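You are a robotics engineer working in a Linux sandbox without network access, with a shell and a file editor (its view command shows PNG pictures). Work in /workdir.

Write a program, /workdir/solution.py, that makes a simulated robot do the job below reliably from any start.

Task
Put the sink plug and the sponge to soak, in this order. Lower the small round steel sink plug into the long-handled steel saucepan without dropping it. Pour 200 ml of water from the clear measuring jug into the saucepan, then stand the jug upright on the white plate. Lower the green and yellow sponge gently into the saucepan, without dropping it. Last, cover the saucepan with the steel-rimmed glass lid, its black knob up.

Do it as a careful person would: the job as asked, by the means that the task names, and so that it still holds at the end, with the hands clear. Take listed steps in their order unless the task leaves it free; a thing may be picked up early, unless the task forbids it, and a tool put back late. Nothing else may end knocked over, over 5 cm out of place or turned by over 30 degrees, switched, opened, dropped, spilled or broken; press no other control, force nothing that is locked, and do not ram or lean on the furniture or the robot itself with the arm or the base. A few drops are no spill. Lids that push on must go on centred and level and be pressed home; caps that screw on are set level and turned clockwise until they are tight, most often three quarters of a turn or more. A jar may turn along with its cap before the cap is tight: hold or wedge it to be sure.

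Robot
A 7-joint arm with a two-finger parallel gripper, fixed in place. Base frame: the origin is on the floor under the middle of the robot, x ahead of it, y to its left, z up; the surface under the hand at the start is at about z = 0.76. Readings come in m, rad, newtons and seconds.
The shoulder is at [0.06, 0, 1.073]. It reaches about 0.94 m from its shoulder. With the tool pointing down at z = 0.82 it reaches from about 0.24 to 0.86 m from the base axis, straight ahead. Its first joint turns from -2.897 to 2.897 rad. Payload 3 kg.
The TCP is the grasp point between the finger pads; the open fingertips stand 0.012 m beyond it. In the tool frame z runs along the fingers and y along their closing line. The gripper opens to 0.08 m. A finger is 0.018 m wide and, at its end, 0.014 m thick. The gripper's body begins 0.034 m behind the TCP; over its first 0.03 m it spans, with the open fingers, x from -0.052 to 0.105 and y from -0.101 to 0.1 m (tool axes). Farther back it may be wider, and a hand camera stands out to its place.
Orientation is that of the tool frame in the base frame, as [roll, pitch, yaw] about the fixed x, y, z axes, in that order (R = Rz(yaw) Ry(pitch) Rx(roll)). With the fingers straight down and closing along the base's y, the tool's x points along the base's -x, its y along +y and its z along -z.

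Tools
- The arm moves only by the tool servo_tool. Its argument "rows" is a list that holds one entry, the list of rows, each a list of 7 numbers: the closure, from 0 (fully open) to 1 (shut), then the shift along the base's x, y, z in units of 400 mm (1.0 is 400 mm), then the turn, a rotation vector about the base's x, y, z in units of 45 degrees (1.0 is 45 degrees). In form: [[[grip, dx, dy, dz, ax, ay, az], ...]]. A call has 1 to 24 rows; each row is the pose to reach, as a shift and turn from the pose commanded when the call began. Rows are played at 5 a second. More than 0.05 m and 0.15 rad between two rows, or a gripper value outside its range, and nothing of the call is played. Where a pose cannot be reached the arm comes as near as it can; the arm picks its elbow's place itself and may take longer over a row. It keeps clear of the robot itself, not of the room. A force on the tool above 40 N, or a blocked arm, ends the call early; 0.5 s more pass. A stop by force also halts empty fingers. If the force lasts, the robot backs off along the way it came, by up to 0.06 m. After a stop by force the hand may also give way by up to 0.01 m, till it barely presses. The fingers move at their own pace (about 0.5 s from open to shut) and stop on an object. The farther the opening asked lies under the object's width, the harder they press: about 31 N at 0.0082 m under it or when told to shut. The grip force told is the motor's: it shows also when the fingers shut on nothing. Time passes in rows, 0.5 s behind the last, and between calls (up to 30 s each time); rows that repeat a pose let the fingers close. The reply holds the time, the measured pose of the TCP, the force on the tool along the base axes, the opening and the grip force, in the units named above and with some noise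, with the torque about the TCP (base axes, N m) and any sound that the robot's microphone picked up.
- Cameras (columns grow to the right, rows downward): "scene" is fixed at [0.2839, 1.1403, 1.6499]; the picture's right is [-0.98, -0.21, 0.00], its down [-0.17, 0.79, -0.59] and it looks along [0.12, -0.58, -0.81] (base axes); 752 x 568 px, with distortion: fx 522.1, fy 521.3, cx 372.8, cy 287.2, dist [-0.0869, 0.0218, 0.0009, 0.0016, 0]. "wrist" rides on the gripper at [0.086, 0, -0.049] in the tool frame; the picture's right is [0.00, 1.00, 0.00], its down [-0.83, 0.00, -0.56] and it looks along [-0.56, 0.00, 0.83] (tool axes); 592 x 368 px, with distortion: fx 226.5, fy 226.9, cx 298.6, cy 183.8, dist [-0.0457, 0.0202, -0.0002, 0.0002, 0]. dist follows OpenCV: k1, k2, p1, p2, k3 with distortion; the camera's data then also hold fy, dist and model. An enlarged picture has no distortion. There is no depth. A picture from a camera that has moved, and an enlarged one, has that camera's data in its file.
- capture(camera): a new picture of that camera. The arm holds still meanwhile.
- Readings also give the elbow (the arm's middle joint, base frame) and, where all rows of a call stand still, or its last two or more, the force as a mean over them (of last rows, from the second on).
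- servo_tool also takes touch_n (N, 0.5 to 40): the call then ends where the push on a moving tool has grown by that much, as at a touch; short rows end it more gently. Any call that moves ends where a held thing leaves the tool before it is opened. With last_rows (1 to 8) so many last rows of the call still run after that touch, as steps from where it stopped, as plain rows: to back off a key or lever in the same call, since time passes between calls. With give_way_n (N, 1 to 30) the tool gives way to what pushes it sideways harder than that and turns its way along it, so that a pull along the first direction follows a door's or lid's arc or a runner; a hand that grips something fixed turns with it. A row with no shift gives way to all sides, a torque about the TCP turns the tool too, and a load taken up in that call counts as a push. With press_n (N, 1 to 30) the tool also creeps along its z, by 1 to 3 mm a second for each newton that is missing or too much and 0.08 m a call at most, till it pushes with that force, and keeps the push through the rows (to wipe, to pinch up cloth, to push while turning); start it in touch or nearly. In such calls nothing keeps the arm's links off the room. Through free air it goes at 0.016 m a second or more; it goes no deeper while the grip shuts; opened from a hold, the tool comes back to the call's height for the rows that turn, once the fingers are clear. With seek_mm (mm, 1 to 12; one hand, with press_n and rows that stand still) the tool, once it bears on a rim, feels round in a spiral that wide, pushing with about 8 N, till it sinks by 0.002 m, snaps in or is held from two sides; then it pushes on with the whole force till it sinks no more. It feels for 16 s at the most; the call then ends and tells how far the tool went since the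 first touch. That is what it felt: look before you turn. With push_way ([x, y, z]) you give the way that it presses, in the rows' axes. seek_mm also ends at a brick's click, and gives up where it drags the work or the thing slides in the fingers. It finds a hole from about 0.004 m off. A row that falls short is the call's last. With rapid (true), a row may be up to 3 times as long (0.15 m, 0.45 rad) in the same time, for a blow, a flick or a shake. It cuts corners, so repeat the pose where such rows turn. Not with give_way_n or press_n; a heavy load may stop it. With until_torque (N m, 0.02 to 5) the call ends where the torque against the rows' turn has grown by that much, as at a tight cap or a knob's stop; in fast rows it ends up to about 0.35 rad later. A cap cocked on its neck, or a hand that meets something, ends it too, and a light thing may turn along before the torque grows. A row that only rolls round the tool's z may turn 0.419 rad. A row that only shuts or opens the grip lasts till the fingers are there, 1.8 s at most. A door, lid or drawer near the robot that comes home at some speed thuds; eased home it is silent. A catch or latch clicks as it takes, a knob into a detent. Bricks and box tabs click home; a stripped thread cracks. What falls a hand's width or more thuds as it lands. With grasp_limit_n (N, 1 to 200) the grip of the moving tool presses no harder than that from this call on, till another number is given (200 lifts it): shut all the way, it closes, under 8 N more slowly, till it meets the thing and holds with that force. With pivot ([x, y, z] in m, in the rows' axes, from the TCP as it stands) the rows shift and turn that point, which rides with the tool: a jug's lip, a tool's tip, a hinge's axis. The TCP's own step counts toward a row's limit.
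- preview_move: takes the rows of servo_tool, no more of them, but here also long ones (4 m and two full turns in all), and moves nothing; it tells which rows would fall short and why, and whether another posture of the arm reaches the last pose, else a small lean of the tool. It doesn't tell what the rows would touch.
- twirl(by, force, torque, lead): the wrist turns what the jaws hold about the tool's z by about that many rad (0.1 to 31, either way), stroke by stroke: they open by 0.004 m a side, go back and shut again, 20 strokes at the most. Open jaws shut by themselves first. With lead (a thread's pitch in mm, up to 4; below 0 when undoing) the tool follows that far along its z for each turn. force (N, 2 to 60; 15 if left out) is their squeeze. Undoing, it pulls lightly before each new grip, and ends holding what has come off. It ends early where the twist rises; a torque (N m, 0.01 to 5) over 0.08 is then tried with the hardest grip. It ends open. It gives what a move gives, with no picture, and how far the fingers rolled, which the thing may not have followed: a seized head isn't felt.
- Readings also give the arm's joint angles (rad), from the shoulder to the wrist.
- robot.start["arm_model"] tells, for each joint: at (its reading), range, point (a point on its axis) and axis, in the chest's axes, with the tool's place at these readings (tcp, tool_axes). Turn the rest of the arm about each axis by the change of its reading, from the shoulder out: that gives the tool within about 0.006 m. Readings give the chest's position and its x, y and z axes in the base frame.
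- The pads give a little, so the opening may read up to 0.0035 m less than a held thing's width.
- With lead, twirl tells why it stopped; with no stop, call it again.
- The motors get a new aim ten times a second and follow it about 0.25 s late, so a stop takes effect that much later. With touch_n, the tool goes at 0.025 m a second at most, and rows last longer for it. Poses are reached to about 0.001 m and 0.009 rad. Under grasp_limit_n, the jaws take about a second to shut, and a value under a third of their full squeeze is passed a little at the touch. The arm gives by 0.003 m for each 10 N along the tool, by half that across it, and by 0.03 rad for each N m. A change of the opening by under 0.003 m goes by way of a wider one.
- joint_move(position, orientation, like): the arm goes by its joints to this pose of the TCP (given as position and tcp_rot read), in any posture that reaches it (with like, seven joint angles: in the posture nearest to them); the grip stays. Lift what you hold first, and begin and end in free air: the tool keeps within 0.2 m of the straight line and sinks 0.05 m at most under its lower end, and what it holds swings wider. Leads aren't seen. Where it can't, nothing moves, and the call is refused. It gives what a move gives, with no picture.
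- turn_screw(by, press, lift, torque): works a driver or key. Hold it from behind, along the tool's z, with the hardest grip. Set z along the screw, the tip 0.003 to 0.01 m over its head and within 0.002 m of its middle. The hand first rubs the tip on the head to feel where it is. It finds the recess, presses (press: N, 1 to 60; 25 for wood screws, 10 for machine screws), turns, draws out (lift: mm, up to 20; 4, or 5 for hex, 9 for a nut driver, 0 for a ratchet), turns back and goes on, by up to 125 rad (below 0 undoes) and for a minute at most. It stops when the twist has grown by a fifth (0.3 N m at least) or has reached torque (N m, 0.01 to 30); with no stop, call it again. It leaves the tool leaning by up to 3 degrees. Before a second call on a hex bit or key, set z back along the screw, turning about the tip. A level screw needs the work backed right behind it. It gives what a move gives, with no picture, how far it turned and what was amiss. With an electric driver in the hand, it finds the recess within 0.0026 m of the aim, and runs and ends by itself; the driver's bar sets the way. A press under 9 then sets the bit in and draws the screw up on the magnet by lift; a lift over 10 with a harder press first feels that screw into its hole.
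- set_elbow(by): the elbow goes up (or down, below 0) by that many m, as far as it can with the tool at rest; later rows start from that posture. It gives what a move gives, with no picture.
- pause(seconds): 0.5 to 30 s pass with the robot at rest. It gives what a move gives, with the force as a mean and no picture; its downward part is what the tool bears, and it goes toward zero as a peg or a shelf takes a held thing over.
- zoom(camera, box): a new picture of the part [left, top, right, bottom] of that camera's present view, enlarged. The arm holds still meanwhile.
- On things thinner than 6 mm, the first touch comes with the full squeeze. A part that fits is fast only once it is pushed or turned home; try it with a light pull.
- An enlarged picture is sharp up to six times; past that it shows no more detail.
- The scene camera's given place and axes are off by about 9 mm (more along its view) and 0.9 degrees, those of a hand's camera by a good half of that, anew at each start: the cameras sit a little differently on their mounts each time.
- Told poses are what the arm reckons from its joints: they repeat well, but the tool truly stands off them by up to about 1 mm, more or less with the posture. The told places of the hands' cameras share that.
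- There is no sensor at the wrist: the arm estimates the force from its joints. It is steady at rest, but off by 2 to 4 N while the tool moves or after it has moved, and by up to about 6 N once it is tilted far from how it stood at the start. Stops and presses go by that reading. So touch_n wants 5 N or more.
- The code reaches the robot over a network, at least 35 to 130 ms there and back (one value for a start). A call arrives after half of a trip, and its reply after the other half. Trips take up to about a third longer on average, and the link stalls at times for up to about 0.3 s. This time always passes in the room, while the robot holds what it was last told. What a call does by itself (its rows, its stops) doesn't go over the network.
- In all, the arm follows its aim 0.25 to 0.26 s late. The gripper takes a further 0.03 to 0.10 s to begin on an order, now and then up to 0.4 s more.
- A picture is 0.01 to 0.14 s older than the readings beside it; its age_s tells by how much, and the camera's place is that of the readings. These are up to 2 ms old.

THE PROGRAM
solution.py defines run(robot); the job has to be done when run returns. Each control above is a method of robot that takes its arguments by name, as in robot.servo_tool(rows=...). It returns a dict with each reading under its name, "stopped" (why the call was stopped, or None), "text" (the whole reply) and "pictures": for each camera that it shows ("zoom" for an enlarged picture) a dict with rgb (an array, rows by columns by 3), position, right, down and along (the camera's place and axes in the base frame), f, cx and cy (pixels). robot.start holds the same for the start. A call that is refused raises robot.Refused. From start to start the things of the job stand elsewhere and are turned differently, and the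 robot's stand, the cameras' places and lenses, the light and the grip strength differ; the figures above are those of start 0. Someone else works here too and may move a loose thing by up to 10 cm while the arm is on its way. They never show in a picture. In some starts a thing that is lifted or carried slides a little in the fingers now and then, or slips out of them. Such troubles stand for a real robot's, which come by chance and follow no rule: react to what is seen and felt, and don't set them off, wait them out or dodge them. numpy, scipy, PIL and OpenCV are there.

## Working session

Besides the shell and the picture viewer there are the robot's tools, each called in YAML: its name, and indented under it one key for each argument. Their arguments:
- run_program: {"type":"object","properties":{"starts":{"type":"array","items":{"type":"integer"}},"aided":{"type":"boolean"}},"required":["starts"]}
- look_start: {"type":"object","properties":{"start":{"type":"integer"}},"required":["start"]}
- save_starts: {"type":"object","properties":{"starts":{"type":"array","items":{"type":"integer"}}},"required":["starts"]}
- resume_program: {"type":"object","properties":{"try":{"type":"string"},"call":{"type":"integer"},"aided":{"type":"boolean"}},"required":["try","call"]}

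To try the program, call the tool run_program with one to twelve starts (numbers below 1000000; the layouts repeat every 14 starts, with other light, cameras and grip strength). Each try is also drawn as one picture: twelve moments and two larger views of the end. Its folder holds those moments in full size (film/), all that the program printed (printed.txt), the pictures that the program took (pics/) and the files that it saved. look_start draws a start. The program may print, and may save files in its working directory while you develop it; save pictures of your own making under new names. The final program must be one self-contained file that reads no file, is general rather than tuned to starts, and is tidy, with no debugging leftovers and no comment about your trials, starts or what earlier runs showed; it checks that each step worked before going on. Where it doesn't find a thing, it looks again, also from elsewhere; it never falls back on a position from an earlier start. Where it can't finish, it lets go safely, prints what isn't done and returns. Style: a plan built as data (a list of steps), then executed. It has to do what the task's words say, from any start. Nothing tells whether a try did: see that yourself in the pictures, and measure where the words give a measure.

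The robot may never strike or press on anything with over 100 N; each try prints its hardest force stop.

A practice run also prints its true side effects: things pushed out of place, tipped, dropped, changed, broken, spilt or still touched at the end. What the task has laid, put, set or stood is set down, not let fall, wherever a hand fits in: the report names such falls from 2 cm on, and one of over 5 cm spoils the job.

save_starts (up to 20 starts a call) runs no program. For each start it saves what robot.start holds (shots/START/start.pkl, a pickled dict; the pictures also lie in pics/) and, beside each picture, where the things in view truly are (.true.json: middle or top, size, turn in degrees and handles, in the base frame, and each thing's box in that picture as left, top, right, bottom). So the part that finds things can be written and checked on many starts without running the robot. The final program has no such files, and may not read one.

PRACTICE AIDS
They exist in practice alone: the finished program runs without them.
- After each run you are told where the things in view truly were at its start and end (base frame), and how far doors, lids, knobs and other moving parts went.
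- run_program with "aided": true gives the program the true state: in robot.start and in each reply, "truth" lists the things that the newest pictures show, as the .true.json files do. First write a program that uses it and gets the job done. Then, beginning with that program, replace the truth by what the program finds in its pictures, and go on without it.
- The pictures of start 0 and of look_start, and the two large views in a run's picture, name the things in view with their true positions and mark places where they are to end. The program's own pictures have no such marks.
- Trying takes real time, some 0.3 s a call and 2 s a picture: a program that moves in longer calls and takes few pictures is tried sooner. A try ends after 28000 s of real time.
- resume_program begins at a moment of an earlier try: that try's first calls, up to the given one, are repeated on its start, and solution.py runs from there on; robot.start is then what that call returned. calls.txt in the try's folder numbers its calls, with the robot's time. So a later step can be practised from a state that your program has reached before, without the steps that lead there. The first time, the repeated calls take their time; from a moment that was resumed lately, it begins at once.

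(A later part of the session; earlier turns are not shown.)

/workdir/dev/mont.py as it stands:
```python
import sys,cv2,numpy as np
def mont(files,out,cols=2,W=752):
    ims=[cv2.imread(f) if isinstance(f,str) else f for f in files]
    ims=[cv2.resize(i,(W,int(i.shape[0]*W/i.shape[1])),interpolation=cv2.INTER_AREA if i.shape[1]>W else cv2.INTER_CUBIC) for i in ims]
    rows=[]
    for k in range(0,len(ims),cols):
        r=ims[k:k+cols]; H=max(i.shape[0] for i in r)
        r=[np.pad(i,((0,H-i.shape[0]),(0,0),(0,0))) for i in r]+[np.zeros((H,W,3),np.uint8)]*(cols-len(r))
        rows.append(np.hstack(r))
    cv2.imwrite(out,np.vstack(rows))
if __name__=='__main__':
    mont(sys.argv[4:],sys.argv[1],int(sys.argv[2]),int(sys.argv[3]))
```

View /workdir/runs/062_start3253/film.png

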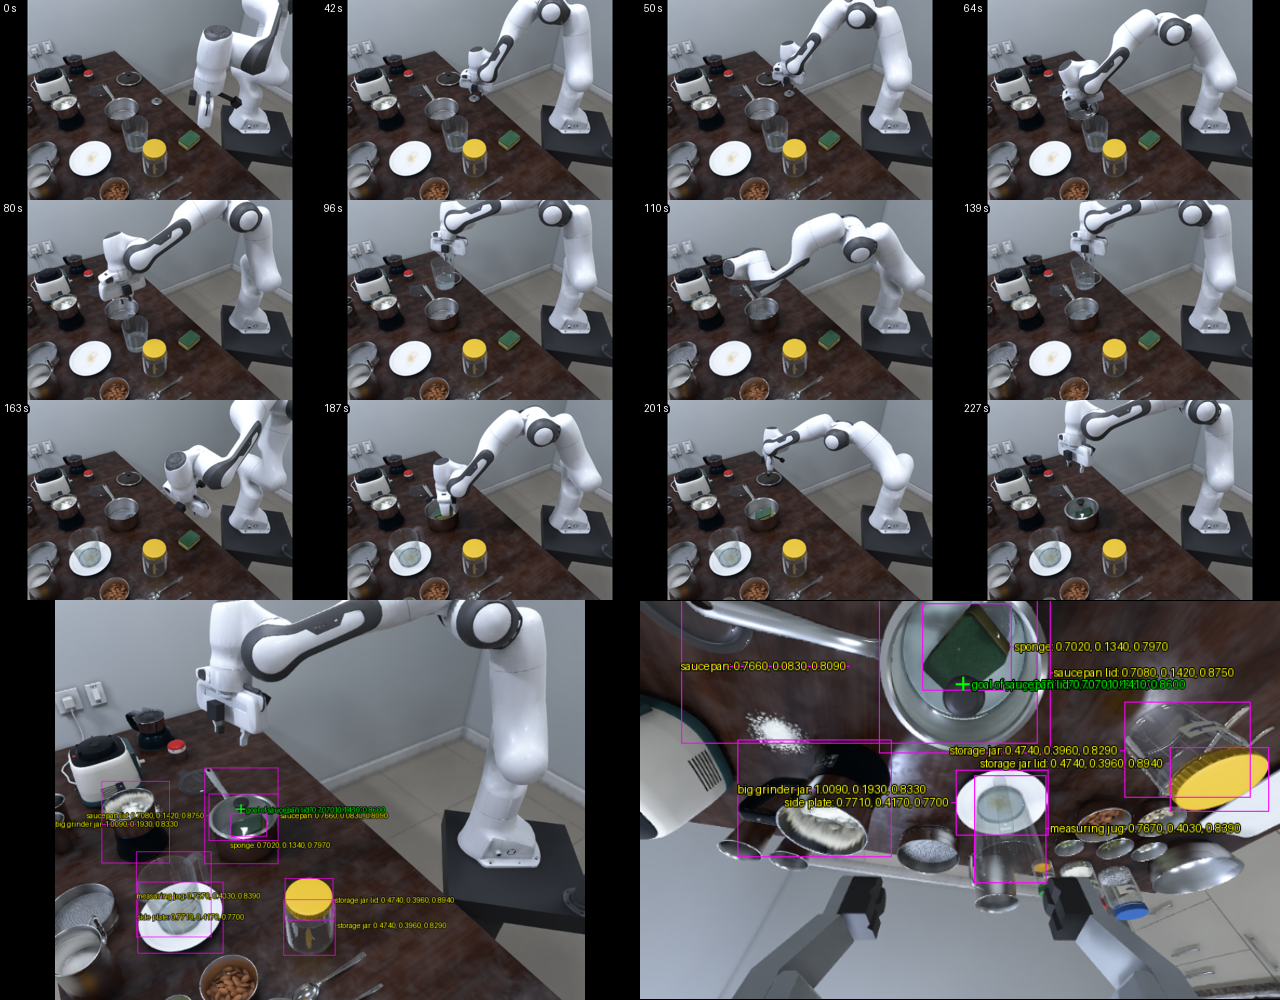

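```bash
cd /workdir && cat runs/063_start3260/printed.txt && tail -48 runs/063_start3260/calls.txt | cut -c1-200 && ls runs/063_start3260/pics | grep png | tr '\n' ' ' && cat dev/p.py
```

```text
The jug holds about 296 ml.
Poured about 200 ml.
Setback in 'cover the saucepan with the lid': the fingers missed the lid.
Setback in 'cover the saucepan with the lid': the lid is not where the hand went.
All steps are done.
103 184.3 s zoom
104 188.9 s joint_move
105 189.0 s capture
106 189.2 s capture
107 191.9 s servo_tool
108 192.0 s capture
109 192.1 s capture
110 194.6 s servo_tool
111 198.0 s servo_tool
112 199.6 s servo_tool
113 200.6 s servo_tool
114 203.8 s servo_tool
115 204.7 s joint_move
116 204.8 s capture
117 204.9 s capture
118 209.9 s joint_move
119 210.0 s capture
120 210.1 s capture
121 213.5 s servo_tool
122 217.1 s servo_tool
123 222.5 s servo_tool
124 223.5 s servo_tool
125 226.7 s servo_tool
126 226.8 s capture
127 226.9 s capture
128 231.4 s joint_move
129 231.6 s capture
130 231.7 s capture
131 233.9 s servo_tool
132 234.0 s capture
133 234.1 s capture
134 236.5 s servo_tool
135 239.7 s servo_tool
136 242.6 s servo_tool
137 246.8 s servo_tool
138 246.9 s capture
139 247.0 s capture
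140 247.3 s zoom
141 247.4 s zoom
142 249.6 s servo_tool
143 249.8 s capture
144 249.8 s capture
145 253.3 s servo_tool
146 255.4 s servo_tool
147 256.9 s servo_tool
148 258.9 s servo_tool
149 259.0 s zoom
150 261.2 s servo_tool
000_scene.png 000_wrist.png 002_wrist.png 005_wrist.png 007_wrist.png 010_wrist.png 011_scene.png 013_wrist.png 014_scene.png 021_wrist.png 022_scene.png 024_wrist.png 025_scene.png 031_zoom.png 034_wrist.png 035_scene.png 036_zoom.png 038_wrist.png 039_scene.png 041_wrist.png 042_scene.png 047_zoom.png 048_zoom.png 051_wrist.png 052_scene.png 054_zoom.png 055_zoom.png 056_wrist.png 058_scene.png 062_zoom.png 063_zoom.png 064_zoom.png 068_zoom.png 069_zoom.png 070_zoom.png 073_zoom.png 074_zoom.png 075_zoom.png 082_zoom.png 083_zoom.png 087_wrist.png 088_scene.png 090_wrist.png 091_scene.png 098_zoom.png 100_wrist.png 101_scene.png 103_wrist.png 104_scene.png 111_wrist.png 112_scene.png 114_wrist.png 115_scene.png 119_zoom.png 122_wrist.png 123_scene.png 125_wrist.png 126_scene.png 134_wrist.png 135_scene.png 137_wrist.png 138_scene.png 145_wrist.png 146_scene.png 148_wrist.png 149_scene.png 151_wrist.png 152_scene.png 158_wrist.png 159_scene.png 160_zoom.png 161_zoom.png 163_wrist.png 164_scene.png 169_zoom.png import sys,cv2,glob
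sys.path.insert(0,'/workdir/dev')
from mont import mont
ims=[]
for n in sys.argv[4:]:
    f=glob.glob(f'/workdir/runs/{sys.argv[1]}/pics/{int(n):03d}_*.png')[0]; im=cv2.imread(f); cv2.putText(im,n,(5,22),0,.8,(0,255,255),2); ims.append(im)
mont(ims,'/workdir/view/a.png',int(sys.argv[2]),int(sys.argv[3]))
```

```bash
cd /workdir && cat src/f_job.py
```

```text
# ---------------------------------------------------------------- the job

POUR_ML = 200
ATTEMPTS = 8
YAWS = np.arange(0, 360, 10) * DEG


class Grasp(NamedTuple):
    opening: float
    squeeze: float  # newtons at most
    widths: tuple  # between which the jaws hold the thing
    entry: float = 0.0  # how far the fingers come in along the thing's x


GRASPS = {"plug": Grasp(0.044, 200, (0.008, 0.024)), "jug": Grasp(0.044, 200, (0.017, 0.026), 0.006),
          "sponge": Grasp(0.08, 6, (0.025, 0.062)), "lid": Grasp(0.066, 200, (0.025, 0.044))}
NEEDED = ("saucepan", "plate", *GRASPS)


def jug_grip(lean):
    """The handle's top pinched with the fingertips braced against the wall, so that the jug cannot swivel."""
    return shift(0.0555 + 0.0105 * np.cos(lean) + 0.009 * np.sin(lean), 0, 0.127) @ pointing(0, lean)


def pouring(pan, plug_offset, yaw, tilt):
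    """The jug at this tilt with its lip over the saucepan, away from the plug and as low as its belly allows."""
    height = PAN_RIM + np.interp(tilt / DEG, (0, 30, 50, 58, 70), (0.217, 0.115, 0.057, 0.045, 0.035))
    aside = np.copysign(0.028, plug_offset @ heading(yaw - 90 * DEG))
    return standing(place(pan), yaw) @ shift(0.033, aside, height) @ turn(-tilt * Y) @ shift(-JUG_LIP)


def pours(pan, plug_offset, seat):
    """The tool's ways of tipping the jug, from each side of the saucepan."""
    tilts = np.array([0, 30, 50, 76]) * DEG
    return [[pouring(pan, plug_offset, yaw, tilt) @ np.linalg.inv(seat) for tilt in tilts] for yaw in YAWS]


def descents(target, height, seat):
    """The tool's ways of lowering a thing, level, onto the middle of another."""
    return [[standing(place(target), yaw, z) @ np.linalg.inv(seat) for z in (CARRY, TABLE + height)] for yaw in YAWS]


class Job:
    """The steps of the job and their checks. Each step can be begun anew after a setback."""

    def __init__(self, robot):
        self.arm = Arm(robot)
        self.eyes = Eyes(robot, self.arm)
        self.taken_from = self.full_ml = self.left_ml = None
        self.offsets = {}  # of the placed things from the middles of their targets

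    def cost(self, options, opening, ignore=(), target=None, load=None):
        """How hard each option (a row of tool poses) is for the arm, and how near it comes to other things."""
        options = np.array(options)
        hand = carry(options, np.r_[HAND, HAND_CAMERA, finger(opening, 1), finger(opening, -1)])
        points = hand if load is None else np.concatenate([hand, carry(options, load)], 2)
        others = np.concatenate([posts(name, pose)[1 if name == target else 0:]
                                 for name, pose in self.eyes.where.items() if name not in ignore])
        offsets = points[..., None, :] - others[:, :3]
        room = np.maximum(np.hypot(offsets[..., 0], offsets[..., 1]) - others[:, 3], offsets[..., 2]).min((1, 2, 3))
        return self.arm.chain.strain(options).max(1) + np.interp(room, (-0.1, 0.003, 0.012, 0.03), (100, 5, 1, 0))

    def choose(self, options, costs):
        """The index of the cheapest option, with a small liking for those that need little turning."""
        twist = self.arm.chain.twist
        costs = costs + 0.1 * abs(twist(np.array(options)[:, 0]) - twist(self.arm.pose))
        if costs.min() > 8:
            raise Setback("there is no safe way for the hand")
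        return costs.argmin()

    def holds(self, name):
        low, high = GRASPS[name].widths
        return low < self.arm.width < high and self.arm.reading["finger_force"] > 1.2

    def check_hold(self):
        if not self.holds(self.eyes.held):
            raise Setback(f"the {self.eyes.held} left the tool")

    def confirm(self, name, trust):
        """Look whether a thing is still at its place, if need be from elsewhere; give the little that it is off."""
        arm, here, old = self.arm, self.arm.pose, self.eyes.where[name]
        new = self.eyes.find(name, trust)
        period = {"jug": 2 * np.pi, "sponge": np.pi}.get(name, 1e-9)
        angle = (yaw_of(new) - yaw_of(old) + period / 2) % period - period / 2
        if apart(new, old) > UNMOVED or abs(angle) > 0.15:
            raise Setback(f"the {name} is not where the hand went")
        if gap(here, arm.pose)[0] > 0.005:
            arm.swing(at_height(here, self.eyes.free_height), **GENTLY)
            arm.glide(here, **GENTLY)
        return shift(place(new)) @ turn(angle * Z) @ shift(-place(old))

    def watch(self, name):
        """Glance at a thing just under the hand, which may hide it, in case it is being moved."""
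        old = self.eyes.where[name]
        if self.eyes.glance(name, 0.15) and apart(self.eyes.where[name], old) > 0.01:
            raise Setback(f"the {name} is no longer under the hand")
        self.eyes.where[name] = old

    def hover(self, name, grips, dislikes):
        """Take the hand over a thing for the best of these grips (tool poses in its frame); give the tool's goal."""
        pose = self.eyes.where[name]
        options = [[pose @ grip, at_height(pose @ grip, HOVER)] for grip in grips]
        try:
            goal, above = options[self.choose(options, self.cost(options, GRASPS[name].opening, [name]) + dislikes)]
        except Setback:
            self.eyes.seek(name)
            raise
        self.arm.jump(above)
        return self.confirm(name, 0.05) @ goal

    def pick(self, name, grips, dislikes):
        """Take a thing by the best of these grips, and lift it."""
        arm, eyes, grasp = self.arm, self.eyes, GRASPS[name]
        if eyes.held == name:
            return
        goal, pose = self.hover(name, grips, dislikes), eyes.where[name]
        arm.opening, back = grasp.opening, shift(grasp.entry * pose[:3, 0])
        arm.glide(at_height(back @ goal, HOVER - 0.03), shift(0.04 * Z) @ back @ goal)
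        self.confirm(name, 0.15)
        if arm.glide(back @ goal, goal, touch=12):
            arm.glide(back @ arm.pose)
            raise Setback(f"the fingers met something on their way to the {name}")
        arm.shut(grasp.squeeze)
        if not self.holds(name):
            arm.open(grasp.opening)
            arm.glide(back @ arm.pose)
            raise Setback(f"the fingers missed the {name}")
        del eyes.where[name]
        eyes.held, eyes.seat, self.taken_from = name, np.linalg.inv(arm.pose) @ pose, pose
        free = shift(0.012 * Z - 1.5 * place(back)) @ goal
        arm.glide(free, at_height(free, eyes.free_height), **GENTLY)
        self.check_hold()

    def bring(self, target, ways, ignore=(), **pace):
        """Carry what is held to the start of the best of ways(the target's pose); give that way's index."""
        arm, eyes = self.arm, self.eyes
        options, load = ways(eyes.where[target]), carry(eyes.seat, bulk(eyes.held))
        index = self.choose(options, self.cost(options, arm.width + 0.02, ignore, target, load))
        arm.swing(options[index][0], **pace)
        self.check_hold()
        self.confirm(target, 0.05)
        return index

    def set_down(self, goal, target=None):
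        """Lower what is held till it is felt to stand at this pose."""
        arm, goal = self.arm, goal @ np.linalg.inv(self.eyes.seat)
        arm.glide(shift(0.025 * Z) @ goal, speed=0.1, spin=0.4)
        if target:
            self.watch(target)
        for _ in range(3):
            arm.glide(shift(-0.012 * Z) @ goal, speed=0.012, touch=6)
            if arm.pose[2, 3] < goal[2, 3] + 0.004:
                break

    def release(self, opening):
        eyes, pose = self.eyes, self.arm.pose @ self.eyes.seat
        eyes.where[eyes.held], eyes.held = standing(place(pose), yaw_of(pose)), None
        self.arm.open(opening)

    def get_clear(self):
        """Note if a thing has left the fingers, and raise the hand over all that stands on the table."""
        arm, eyes = self.arm, self.eyes
        if eyes.held:
            arm.pause(2)
            if not self.holds(eyes.held):
                self.release(0.03)
        arm.rise(eyes.free_height)

    def let_go(self):
        """Put what is held back where it was taken from."""
        if self.eyes.held:
            self.arm.swing(at_height(self.taken_from, CARRY) @ np.linalg.inv(self.eyes.seat), **GENTLY)
            self.set_down(self.taken_from)
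            self.release(min(GRASPS[self.eyes.held].opening + 0.01, 0.08))
        self.arm.rise(HOVER + 0.1)

    def survey(self):
        self.eyes.survey()
        for name in NEEDED:
            if name not in self.eyes.where:
                self.eyes.find(name)

    def put_plug(self):
        """The hand is wider than the saucepan, so it dips in at one side, rolled so that one end of it goes in too."""
        arm, eyes = self.arm, self.eyes
        choices = lattice(YAWS, np.array([0, -15, 15]) * DEG)
        self.pick("plug", [shift(0.026 * Z) @ pointing(*choice) for choice in choices], 8 * abs(choices[:, 1]))

        def dips(pan):
            rolled = pointing() @ turn(-16 * DEG * X) @ turn(3 * DEG * Y)
            return [[standing(place(pan), yaw) @ shift(0, -aside, z) @ rolled
                     for aside, z in ((0.034, CARRY - TABLE + 0.03), (0.034, 0.09), (0.038, 0.07), (0.038, 0.044))]
                    for yaw in YAWS]

        index = self.bring("saucepan", dips)
        above, rim, inside, floor = dips(eyes.where["saucepan"])[index]
        arm.glide(above, rim, speed=0.1)
        self.watch("saucepan")
        arm.glide(inside, shift(-0.002 * Z) @ floor, speed=0.02, touch=7)
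        if arm.pose[2, 3] > floor[2, 3] + 0.008:
            raise Setback("the hand does not get down into the saucepan")
        self.release(0.03)
        arm.glide(inside, rim, speed=0.05)

    def jug_grips(self):
        """The grips on the jug, and how ill the lean of each suits the saucepan and the plate."""
        where, leans, dislikes = self.eyes.where, np.array([10, 16, 22, 28, 34]) * DEG, []
        for seat in (np.linalg.inv(jug_grip(lean)) for lean in leans):
            ways = {"saucepan": pours(where["saucepan"], self.offsets["plug"], seat),
                    "plate": descents(where["plate"], PLATE_WELL, seat)}
            dislikes.append(sum(self.cost(ways[target], 0.044, ["jug"], target, carry(seat, bulk("jug"))).min()
                                for target in ways))
        return [jug_grip(lean) for lean in leans], dislikes + leans - min(dislikes)

    def gauge(self):
        self.hover("jug", *self.jug_grips())
        self.full_ml = self.left_ml = self.eyes.gauge()
        print(f"The jug holds about {self.full_ml:.0f} ml.")

    def take_jug(self):
        self.pick("jug", *self.jug_grips())
        self.eyes.sight_held()

    def pour(self):
        """Tip the jug just so far that it keeps all but the wanted amount."""
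        arm, eyes, plug_offset = self.arm, self.eyes, self.offsets["plug"]

        def tip(goal, spin):
            tilts = np.linspace(tilt_of(eyes.pose_of("jug")), goal, 12)[1:]
            path = [pouring(pan, plug_offset, yaw, tilt) @ np.linalg.inv(eyes.seat) for tilt in tilts]
            arm.glide(*path, speed=0.13, spin=spin)

        self.take_jug()
        yaw = YAWS[self.bring("saucepan", lambda pan: pours(pan, plug_offset, eyes.seat), **GENTLY)]
        pan = eyes.where["saucepan"]
        last = tilt_leaving(self.full_ml - POUR_ML)
        try:
            shown = tilt_leaving(self.left_ml) - 7 * DEG
            tip(shown, 0.4)
            eyes.sight_held()
            shown = max(shown, tilt_of(eyes.pose_of("jug")))
            self.watch("saucepan")
            for _ in range(5):
                tip(tilt_of(eyes.pose_of("jug")) + 0.8 * (last - shown), 0.12)
                arm.pause(3)
                eyes.sight_held()
                shown = eyes.read_tilt()
                self.left_ml = min(self.left_ml, tilted_ml(shown))
                if self.has_poured(4):
                    break
        finally:
            tip(0, 0.4)
        print(f"Poured about {self.full_ml - self.left_ml:.0f} ml.")

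    def stand_jug(self):
        arm, eyes = self.arm, self.eyes
        self.take_jug()
        yaw = YAWS[self.bring("plate", lambda plate: descents(plate, PLATE_WELL, eyes.seat), **GENTLY)]
        self.set_down(standing(place(eyes.where["plate"]), yaw, TABLE + PLATE_WELL), "plate")
        self.release(0.055)
        arm.glide(shift(0.005 * heading(yaw)) @ arm.pose)

    def put_sponge(self):
        """The hand stays over the rim, so the sponge is laid aslant, one end in the water and one on the plug."""
        arm, eyes = self.arm, self.eyes
        side = np.arctan2(self.offsets["plug"][1], self.offsets["plug"][0])

        def dips(pan, flip):
            return [[standing(place(pan) + self.offsets["plug"], side + angle * DEG, z) @ shift(-0.017 * X)
                     @ pointing(flip) for z in (HOVER, TABLE + PAN_RIM - 0.032)] for angle in (0, 6, -6)]

        awkward = {flip: self.cost(dips(eyes.where["saucepan"], flip), 0.07, ["plug", "sponge"], "saucepan").min()
                   for flip in (0, np.pi)}
        choices = lattice((0, np.pi), awkward, (1, 0.5, 0))
        grips = [turn(end * Z) @ shift(0.028 * slant, 0, 0.029) @ pointing(0, 22 * DEG * slant) @ turn(flip * Z)
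                 for end, flip, slant in choices]
        self.pick("sponge", grips, [awkward[flip] + 2 * (1 - slant) for _, flip, slant in choices])
        flips = [flip for flip in awkward if eyes.seat[0, 3] * np.cos(flip) < 0.005]

        def ways(pan):
            return [way for flip in flips for way in dips(pan, flip)]

        index = self.bring("saucepan", ways, ["plug"])
        above, floor = ways(eyes.where["saucepan"])[index]
        arm.glide(above, shift(0.02 * Z) @ floor, speed=0.1)
        self.watch("saucepan")
        arm.glide(floor, speed=0.02, touch=7)
        self.release(0.072)

    def draw_lid(self, distance):
        """Press the fingertips on the near side of the lid's flat rim and slide it towards the robot."""
        arm, lid = self.arm, self.eyes.where["lid"]
        bearing = arm.chain.bearing(place(lid))
        rim = turn((bearing - yaw_of(lid)) * Z) @ shift(-0.081, 0, 0.026) @ pointing(0, -30 * DEG)
        goal, arm.opening = self.hover("lid", [rim], 0), 0.015
        arm.glide(shift(0.02 * Z) @ goal, **GENTLY)
        arm.glide(shift(-0.01 * Z) @ goal, speed=0.012, touch=6)
        pulls = distance * np.clip(np.linspace(-0.2, 1, 24), 0, 1)
        arm.play([shift(-pull * heading(bearing)) @ arm.pose for pull in pulls], press_n=12, push_way=[0, 0, -1])
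        arm.play([shift(0.02 * Z) @ arm.pose] * 2)
        arm.rise(HOVER)
        self.eyes.find("lid")

    def put_lid(self):
        eyes = self.eyes
        too_far = apart(eyes.pose_of("lid"), shift(self.arm.chain.points[0])) - REACH
        if too_far > 0 and not eyes.held:
            self.draw_lid(too_far + 0.03)
        choices = lattice(YAWS, np.array([0, 10, 20, 30]) * DEG)
        self.pick("lid", [shift(0.05 * Z) @ pointing(*choice) for choice in choices], 2 * abs(choices[:, 1]))
        yaw = YAWS[self.bring("saucepan", lambda pan: descents(pan, LID_SEAT, eyes.seat), ["saucepan"])]
        eyes.sight_held()
        self.set_down(standing(place(eyes.where["saucepan"]), yaw, TABLE + LID_SEAT), "saucepan")
        self.release(0.066)

    def knows(self, *names):
        return all(name in self.eyes.where for name in names)

    def knows_level(self):
        return self.full_ml is not None

    def has_poured(self, slack):
        return self.full_ml - self.left_ml > POUR_ML - slack

    def is_placed(self, name, target, height, slack):
        """Look whether a thing rests at this height within slack of its target's middle."""
        eyes, where = self.eyes, self.eyes.where
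        if eyes.held or apart(where[name], where[target]) > 0.1 or not eyes.find_placed(name, target, TABLE + height):
            return False
        self.offsets[name] = place(where[name]) - place(where[target])
        return apart(where[name], where[target]) < slack

    def is_clear(self):
        return not self.eyes.held and self.arm.pose[2, 3] > HOVER + 0.09


class Step(NamedTuple):
    words: str
    action: Callable
    check: Callable
    wanted: tuple = ()


PLAN = [
    Step("find the things", Job.survey, Job.knows, NEEDED),
    Step("lower the plug into the saucepan", Job.put_plug, Job.is_placed, ("plug", "saucepan", PAN_FLOOR, 0.06)),
    Step("read the jug's level", Job.gauge, Job.knows_level),
    Step(f"pour {POUR_ML} ml into the saucepan", Job.pour, Job.has_poured, (10,)),
    Step("stand the jug on the plate", Job.stand_jug, Job.is_placed, ("jug", "plate", PLATE_WELL, 0.025)),
    Step("lower the sponge into the saucepan", Job.put_sponge, Job.is_placed, ("sponge", "saucepan", PAN_FLOOR, 0.06)),
    Step("cover the saucepan with the lid", Job.put_lid, Job.is_placed, ("lid", "saucepan", LID_SEAT, 0.006)),
    Step("take the hand away", Job.let_go, Job.is_clear),
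]


def achieve(robot, job, step):
    """Work at a step till its check holds; tell whether it came to that."""
    for attempts_left in range(ATTEMPTS, -1, -1):
        try:
            job.get_clear()
            if step.check(job, *step.wanted):
                return True
            if attempts_left:
                step.action(job)
        except (Setback, robot.Refused) as reason:
            print(f"Setback in '{step.words}': {reason}.")
    return False


def run(robot):
    job = Job(robot)
    for number, step in enumerate(PLAN):
        if not achieve(robot, job, step):
            undone = PLAN[number:-1] if achieve(robot, job, PLAN[-1]) else PLAN[number:]
            print("Not done:", "; ".join(step.words for step in undone))
            return
    print("All steps are done.")
```

```bash
cd /workdir && cat src/d_arm.py src/e_eyes.py
```

```text
# ---------------------------------------------------------------- the arm

HOVER = TABLE + 0.24  # from here up the empty hand may move freely
CARRY = TABLE + 0.165  # the underside of a carried thing passes over all that stands on the table
REACH = 0.875  # up to here from the shoulder's axis the hand can grip a thing from above
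GENTLY = {"speed": 0.13, "spin": 0.45}


class Setback(Exception):
    """A step did not go as planned."""


def pointing(yaw=0.0, lean=0.0):
    """The tool pointing down with its camera on the side of this yaw, and leaning over to that side."""
    return turn(yaw * Z) @ turn(lean * Y) @ turn(np.pi * X)


def at_height(pose, z):
    return shift(0, 0, z - pose[2, 3]) @ pose


class Chain:
    """The arm's kinematics, for many postures at once."""

    def __init__(self, start):
        model, chest = start["arm_model"], np.array(start["chest position"])
        self.rest, self.tcp = np.array(model["at"]), model["tcp"] + chest
        self.points, self.axes = model["point"] + chest, np.array(model["axis"])
        self.tool = Rotation.from_matrix(np.transpose(model["tool_axes"])).as_matrix()
        self.low, self.high = (np.array(model["range"]) + [0.06, -0.06]).T
        self.low[3] = 0.68  # short of the stretched elbow

    def forward(self, joints):
        """The tool's places and axes, and those of the joints."""
        rotation, offset, points, axes = np.tile(np.eye(3), (len(joints), 1, 1)), 0, [], []
        for point, axis, angles in zip(self.points, self.axes, (joints - self.rest).T):
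            points.append(rotation @ point + offset)
            axes.append(rotation @ axis)
            rotation = rotation @ Rotation.from_rotvec(angles[:, None] * axis).as_matrix()
            offset = points[-1] - rotation @ point
        return rotation @ self.tcp + offset, rotation @ self.tool, np.stack(points, 1), np.stack(axes, 1)

    def bearing(self, points):
        away = points - self.points[0]
        return np.arctan2(away[..., 1], away[..., 0])

    def twist(self, poses):
        """How far the hand is turned against the arm, counted within the last joint's range."""
        angle = np.arctan2(poses[..., 1, 1], poses[..., 0, 1]) - np.pi / 2 - self.bearing(place(poses))
        return (angle + 125 * DEG) % (2 * np.pi) - 125 * DEG

    def solve(self, poses):
        """Elbow-up postures for these poses, and by how much each falls short."""
        joints = np.tile([0, 0.3, 0, 1.8, 0, 1.0, 0], (len(poses), 1))
        joints[:, 0], joints[:, 6] = self.bearing(place(poses)), -self.twist(poses)
        for _ in range(30):
            joints = np.clip(joints, self.low, self.high)
            tcp, rotation, points, axes = self.forward(joints)
            error = np.c_[place(poses) - tcp, 0.3 * rotvec(poses[:, :3, :3] @ rotation.swapaxes(1, 2))]
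            jacobian = np.concatenate([np.cross(axes, tcp[:, None] - points), 0.3 * axes], 2)
            ease = np.tile([1, 1, 0.3, 1, 1, 1, 1], (len(poses), 1))[..., None]
            for _ in range(2):
                moving = jacobian * ease
                step = (ease * moving @ np.linalg.solve(moving.swapaxes(1, 2) @ moving + 1e-4 * np.eye(6),
                                                        error[..., None]))[..., 0]
                ease[(joints <= self.low) & (step < 0) | (joints >= self.high) & (step > 0)] = 0
            joints = joints + step / np.maximum(1, abs(step).max(1, keepdims=True) / 0.3)
        return np.clip(joints, self.low, self.high), np.linalg.norm(error, axis=1)

    def strain(self, poses):
        """0 for an easy pose, about 1 for one at a joint's limit, and far more for one out of reach."""
        joints, short = self.solve(poses.reshape(-1, 4, 4))
        room = np.minimum(joints - self.low, self.high - joints).min(1)
        return (np.clip(1 - room / 0.35, 0, 1) + 1000 * short).reshape(poses.shape[:-2])


class Arm:
    """Moves of the tool, each reckoned from where the tool was last measured."""

    def __init__(self, robot):
        self.robot, self.reading, self.chain = robot, robot.start, Chain(robot.start)
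        self.opening = 0.08

    @property
    def pose(self):
        return shift(self.reading["position"]) @ turn(Rotation.from_euler("xyz", self.reading["tcp_rot"]).as_rotvec())

    @property
    def width(self):
        return self.reading["grip_width"]

    def play(self, poses, **options):
        """Pass through these poses, five a second; give the reason if the move was stopped."""
        here = self.pose
        rows = [[1 - self.opening / 0.08, *(place(pose) - place(here)) / 0.4,
                 *rotvec(pose[:3, :3] @ here[:3, :3].T) / (45 * DEG)] for pose in poses]
        self.reading = self.robot.servo_tool(rows=[np.array(rows).tolist()], **options)
        return self.reading["stopped"]

    def glide(self, *goals, speed=0.22, spin=0.7, touch=None):
        """Ease through these poses at no more than this speed and spin; tell whether a touch ended the move."""
        path = [self.pose, *goals]
        seconds = np.cumsum([0, *(max(np.divide(gap(*leg), (speed, spin))) + 1e-6 for leg in zip(path, goals))])
        calls = int(seconds[-1] // 3) + 1
        ticks = np.linspace(0, 1, int(7.5 * seconds[-1] / calls) + 3)[1:]
        for call in range(calls):
            shares = np.interp((call + ticks ** 2 * (3 - 2 * ticks)) / calls * seconds[-1], seconds, range(len(path)))
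            legs = np.minimum(shares.astype(int), len(goals) - 1)
            stop = self.play([blend(path[leg], path[leg + 1], share - leg) for leg, share in zip(legs, shares)],
                             **({"touch_n": touch} if touch else {}))
            if stop and touch and "left the tool" not in stop:
                return True
            if stop:
                raise Setback(stop)
        distance, angle = gap(self.pose, goals[-1])
        if distance > 0.008 or angle > 0.06:
            raise Setback("the arm did not reach its goal")
        return False

    def swing(self, goal, **pace):
        """Glide to a pose, turning the hand the way round that the last joint allows."""
        here, twist, bearing = self.pose, self.chain.twist, self.chain.bearing
        angle = twist(goal) + bearing(place(goal)) - twist(here) - bearing(place(here))

        def turned(pose, by):
            return shift(place(pose)) @ turn(by * Z) @ shift(-place(pose)) @ pose

        self.glide(blend(turned(here, angle / 2), turned(goal, -angle / 2), 0.5), goal, **pace)

    def jump(self, goal):
        """Take the empty hand to a pose in free air, in a fresh elbow-up posture."""
        try:
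            self.reading = self.robot.joint_move(
                position=place(goal).tolist(), like=self.chain.solve(goal[None])[0][0].tolist(),
                orientation=Rotation.from_matrix(goal[:3, :3]).as_euler("xyz").tolist())
        except self.robot.Refused:
            self.swing(goal)
        if self.reading["stopped"]:
            raise Setback(self.reading["stopped"])

    def rise(self, height):
        if self.pose[2, 3] < height - 0.005:
            self.glide(at_height(self.pose, height), **GENTLY)

    def pause(self, seconds):
        self.reading = self.robot.pause(seconds=seconds)

    def open(self, opening):
        self.opening = opening
        self.play([self.pose] * 3)

    def shut(self, squeeze):
        self.opening = 0.0
        self.play([self.pose] * 12, grasp_limit_n=squeeze)

    def outline(self):
        """Clouds of points, each round one part of the arm."""
        joints = self.chain.forward(np.array([self.reading["joint angles"]]))[2][0]
        spine = [joints[0] - 0.33 * Z, *joints[[0, 2, 3, 5]], *carry(self.pose, np.outer([-0.24, -0.15], Z))]
        ball = lattice(*[(-1, -0.4, 0.4, 1)] * 3)
        ball *= 0.065 / np.linalg.norm(ball, axis=1, keepdims=True)
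        return [carry(self.pose, HAND), carry(self.pose, HAND_CAMERA),
                *(np.r_[ball + first, ball + second] for first, second in zip(spine, spine[1:]))]


# ---------------------------------------------------------------- what the robot knows of the table

CAMERAS = ("wrist", "scene")
UNMOVED = 0.007  # two sightings of a thing at rest differ by less
# Views of a place: the hand camera's heading and dip in degrees, and how far it stands beyond and left of the place.
VIEWS = [(0, 65, -0.22, 0), (-60, 68, -0.14, 0.22), (80, 68, -0.08, -0.24), (150, 85, -0.1, 0)]


class Eyes:
    """Takes pictures and keeps track of where the things stand and how one sits in the hand."""

    def __init__(self, robot, arm):
        self.robot, self.arm = robot, arm
        self.errors = {camera: np.zeros(6) for camera in CAMERAS}
        self.casts = {camera: colour_cast(robot.start["pictures"][camera]) for camera in CAMERAS}
        self.where, self.held, self.seat = {}, None, None
        self.first = {camera: self.prepare(camera, robot.start["pictures"][camera]) for camera in CAMERAS}
        self.first_pose = arm.pose
        scene = self.first["scene"].picture
        self.focus = standing(scene["position"] + scene["along"] * (TABLE - scene["position"][2]) / scene["along"][2])

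    def shot(self, camera, picture):
        return Shot(picture, self.errors[camera], self.casts[camera])

    def prepare(self, camera, picture, target=None):
        """A shot in which all is marked that may hide the target."""
        shot, tool = self.shot(camera, picture), self.arm.pose
        hiding = [carry(tool, finger(self.arm.width, side)) for side in (1, -1)]
        if camera == "scene":
            hiding += self.arm.outline()
        if self.held == "lid" and target != "lid":
            rim = carry(tool @ self.seat, np.stack([circle(0.074, 0.0), circle(0.074, 0.012), circle(0.094, 0.01)], 1))
            hiding += [np.r_[first, second] for first, second in zip(rim, rim[1:])]
        elif self.held not in (None, "jug", target):
            hiding.append(carry(tool @ self.seat, bulk(self.held)))
        if target in self.where:
            distance = {name: apart(pose, shift(picture["position"])) for name, pose in self.where.items()}
            hiding += [carry(self.where[name], bulk(name)) for name in ("saucepan", "jar", "grinder")
                       if distance.get(name, np.inf) < distance[target] - 0.07]
        for points in hiding:
            shot.hide(points)
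        return shot

    def capture(self, camera, target=None):
        return self.prepare(camera, self.robot.capture(camera=camera)["pictures"][camera], target)

    def pose_of(self, name):
        return self.arm.pose @ self.seat if name == self.held else self.where[name]

    @property
    def free_height(self):
        """The tool's height from which it and what it holds pass over all that stands on the table."""
        return CARRY + self.arm.pose[2, 3] - self.pose_of(self.held)[2, 3] if self.held else HOVER

    def zoom(self, camera, *names):
        """An enlarged picture of these things."""
        back = self.first_pose @ np.linalg.inv(self.arm.pose) if camera == "wrist" else np.eye(4)
        points = np.concatenate([carry(back @ self.pose_of(name), bulk(name)) for name in names])
        pixels = self.first[camera].project(points)
        size, margin = np.flip(self.first[camera].clear.shape), 0.15 * np.ptp(pixels, axis=0).max()
        low = np.clip(pixels.min(0) - margin, 0, size - 60)
        box = np.r_[low, np.clip(pixels.max(0) + margin, low + 60, size)].astype(int).tolist()
        return self.prepare(camera, self.robot.zoom(camera=camera, box=box)["pictures"]["zoom"], self.held)

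    def tour(self, focus):
        """Take the hand from one view of this place to the next; a full hand only makes way for the cameras."""
        arm, bearing = self.arm, self.arm.chain.bearing(place(focus))
        arm.rise(max(self.free_height, HOVER))
        if self.held:
            start = arm.pose
            for side in (180, 110, -110):
                arm.glide(shift(0.13 * heading(bearing + side * DEG) + 0.06 * Z) @ start, **GENTLY)
                yield
            return
        for facing, dip, *offset in VIEWS:
            pose = (standing(place(focus), bearing) @ shift(*offset, 0.5)
                    @ pointing((facing + 180) * DEG, CAMERA_DIP - dip * DEG) @ shift(-CAMERA))
            while arm.chain.strain(pose) > 2 and np.hypot(*place(pose)[:2]) > 0.5:
                pose = shift(-0.05 * heading(arm.chain.bearing(place(pose)))) @ pose
            while np.hypot(*place(pose)[:2]) < 0.33:
                pose = shift(0.05 * heading(bearing)) @ pose
            arm.jump(pose)
            yield

    def first_sight(self, name):
        """Where one of the first pictures shows a thing best, else where the scene camera looks."""
        poses = [(shot, search([shot], SHAPES[name], self.focus, 0.4)) for shot in self.first.values()]
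        sights = [(quality([shot], SHAPES[name], pose), pose) for shot, pose in poses if pose is not None]
        return best([(0.0, self.focus), *sights])

    def survey(self):
        """Look over the table from three sides, bring the cameras into agreement and find the things."""
        shots, pads, views = list(self.first.values()), [], []
        self.focus = self.where["saucepan"] if "saucepan" in self.where else self.first_sight("saucepan")
        self.where.clear()
        for _ in islice(self.tour(self.focus), 3):
            shots.append(self.capture("wrist"))
            pads += product([self.shot("wrist", shots[-1].picture)], pad_edges(self.arm.width), [self.arm.pose])
        for name in ("saucepan", "plate", "lid", "plug", "jar", "grinder"):
            found = [(shot, name, search([shot], SHAPES[name], self.focus, 0.6)) for shot in shots]
            found = [view for view in found if view[2] is not None]
            agreeing = ([view for view in found if apart(view[2], pose) < 0.06] for *_, pose in found)
            views += max(agreeing, key=len, default=[])
        calibrate(self.errors, views, pads)
        for name in SHAPES:
            self.spot(name, shots, self.focus, 0.6)

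    def spot(self, name, shots, around, reach, trust=0.0, shapes=SHAPES):
        """Note where these pictures show a thing; tell whether they do."""
        pose = search(shots, shapes[name], around, reach, trust)
        if pose is not None:
            self.where[name] = pose
        return pose is not None

    def glance(self, name, trust):
        """Look from here whether a thing is still about where it was."""
        shots = [self.capture(camera, name) for camera in CAMERAS]
        return any(self.spot(name, some, self.where[name], 0.14, trust) for some in (shots, shots[:1], shots[1:]))

    def seek(self, name):
        """Look for a thing from one view after the other, first near where it was."""
        around = standing(place(self.where.get(name, self.focus)))
        for _ in self.tour(around):
            shots = [self.capture(camera) for camera in CAMERAS]
            if any(self.spot(name, shots, around, reach) for reach in (0.2, 0.6)):
                return
        raise Setback(f"the {name} is not to be seen")

    def find(self, name, trust=0.05):
        """Look for a thing from here, and from elsewhere if it is not seen or seems moved behind what is held."""
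        old = self.where.get(name)
        if old is None or not self.glance(name, trust) or (self.held and apart(self.where[name], old) > UNMOVED):
            self.seek(name)
        return self.where[name]

    def find_placed(self, name, target, height):
        """Look whether a thing rests at this height on its target, about where it was let go."""
        expected = at_height(self.where[name], height)
        return any(self.spot(name, [self.zoom("wrist", name, target)], expected, 0.06, 0.05, PLACED)
                   for _ in chain([None], self.tour(expected)))

    def gauge(self):
        """The millilitres in the standing jug, as seen from here or else from elsewhere."""
        for _ in chain([None], self.tour(self.where["jug"])):
            for camera in CAMERAS:
                if ml := read_level(self.zoom(camera, "jug"), self.where["jug"]):
                    return ml
        raise Setback("the water's level is not to be seen")

    def sight_held(self):
        """Measure how the jug or the lid now sits in the fingers; a slide counts only where it shows clearly."""
        tool = self.arm.pose
        pairs = [pair for camera, edges in HELD[self.held].items()
                 for pair in product([self.zoom(camera, self.held)], edges)]
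        ups = tool[2, :3], self.seat[:3, 2]  # as it is held now, and as it was held upright
        slid = [shift(-depth * up) @ self.seat for up in ups for depth in np.arange(0.005, 0.014, 0.002)]
        options = [(0.45, self.seat)]
        for seats, doubt in ([self.seat], 0.0), (slid, 0.13):
            seat = reseat(pairs, tool, seats)
            options.append((support(pairs, tool @ seat) - doubt, seat))
        self.seat = best(options)

    def read_tilt(self):
        """The tilt of the pouring jug as the wet part of its floor shows it, else as it sits in the hand."""
        def contrast(points, poses, percentile):
            along = shot.response(faint(points, "step"), np.array(poses), np.zeros(1))[0][..., 0]
            return np.percentile(along, percentile, axis=1)

        pose, shot = self.pose_of("jug"), self.zoom("wrist", "jug")
        eye, offsets = shot.picture["position"], np.arange(-6, 6, 0.05) * DEG
        floors = [shift(eye) @ turn(angle * DEG * pose[:3, 1]) @ shift(-eye) @ pose for angle in np.arange(-1, 1, 0.02)]
        floor = best([(0.15, pose), *zip(contrast(WET_ARC, floors, 10), floors)])
        lines = [floor @ shift(waterline(tilt_of(pose) + offset) * X) for offset in offsets]
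        scores = contrast(WET_CHORD, lines, 50) - np.where(abs(offsets) < 1.8 * DEG, 0.0, 0.3)
        return tilt_of(pose) + best([(0.7, 0.0), *zip(scores, offsets)])
```

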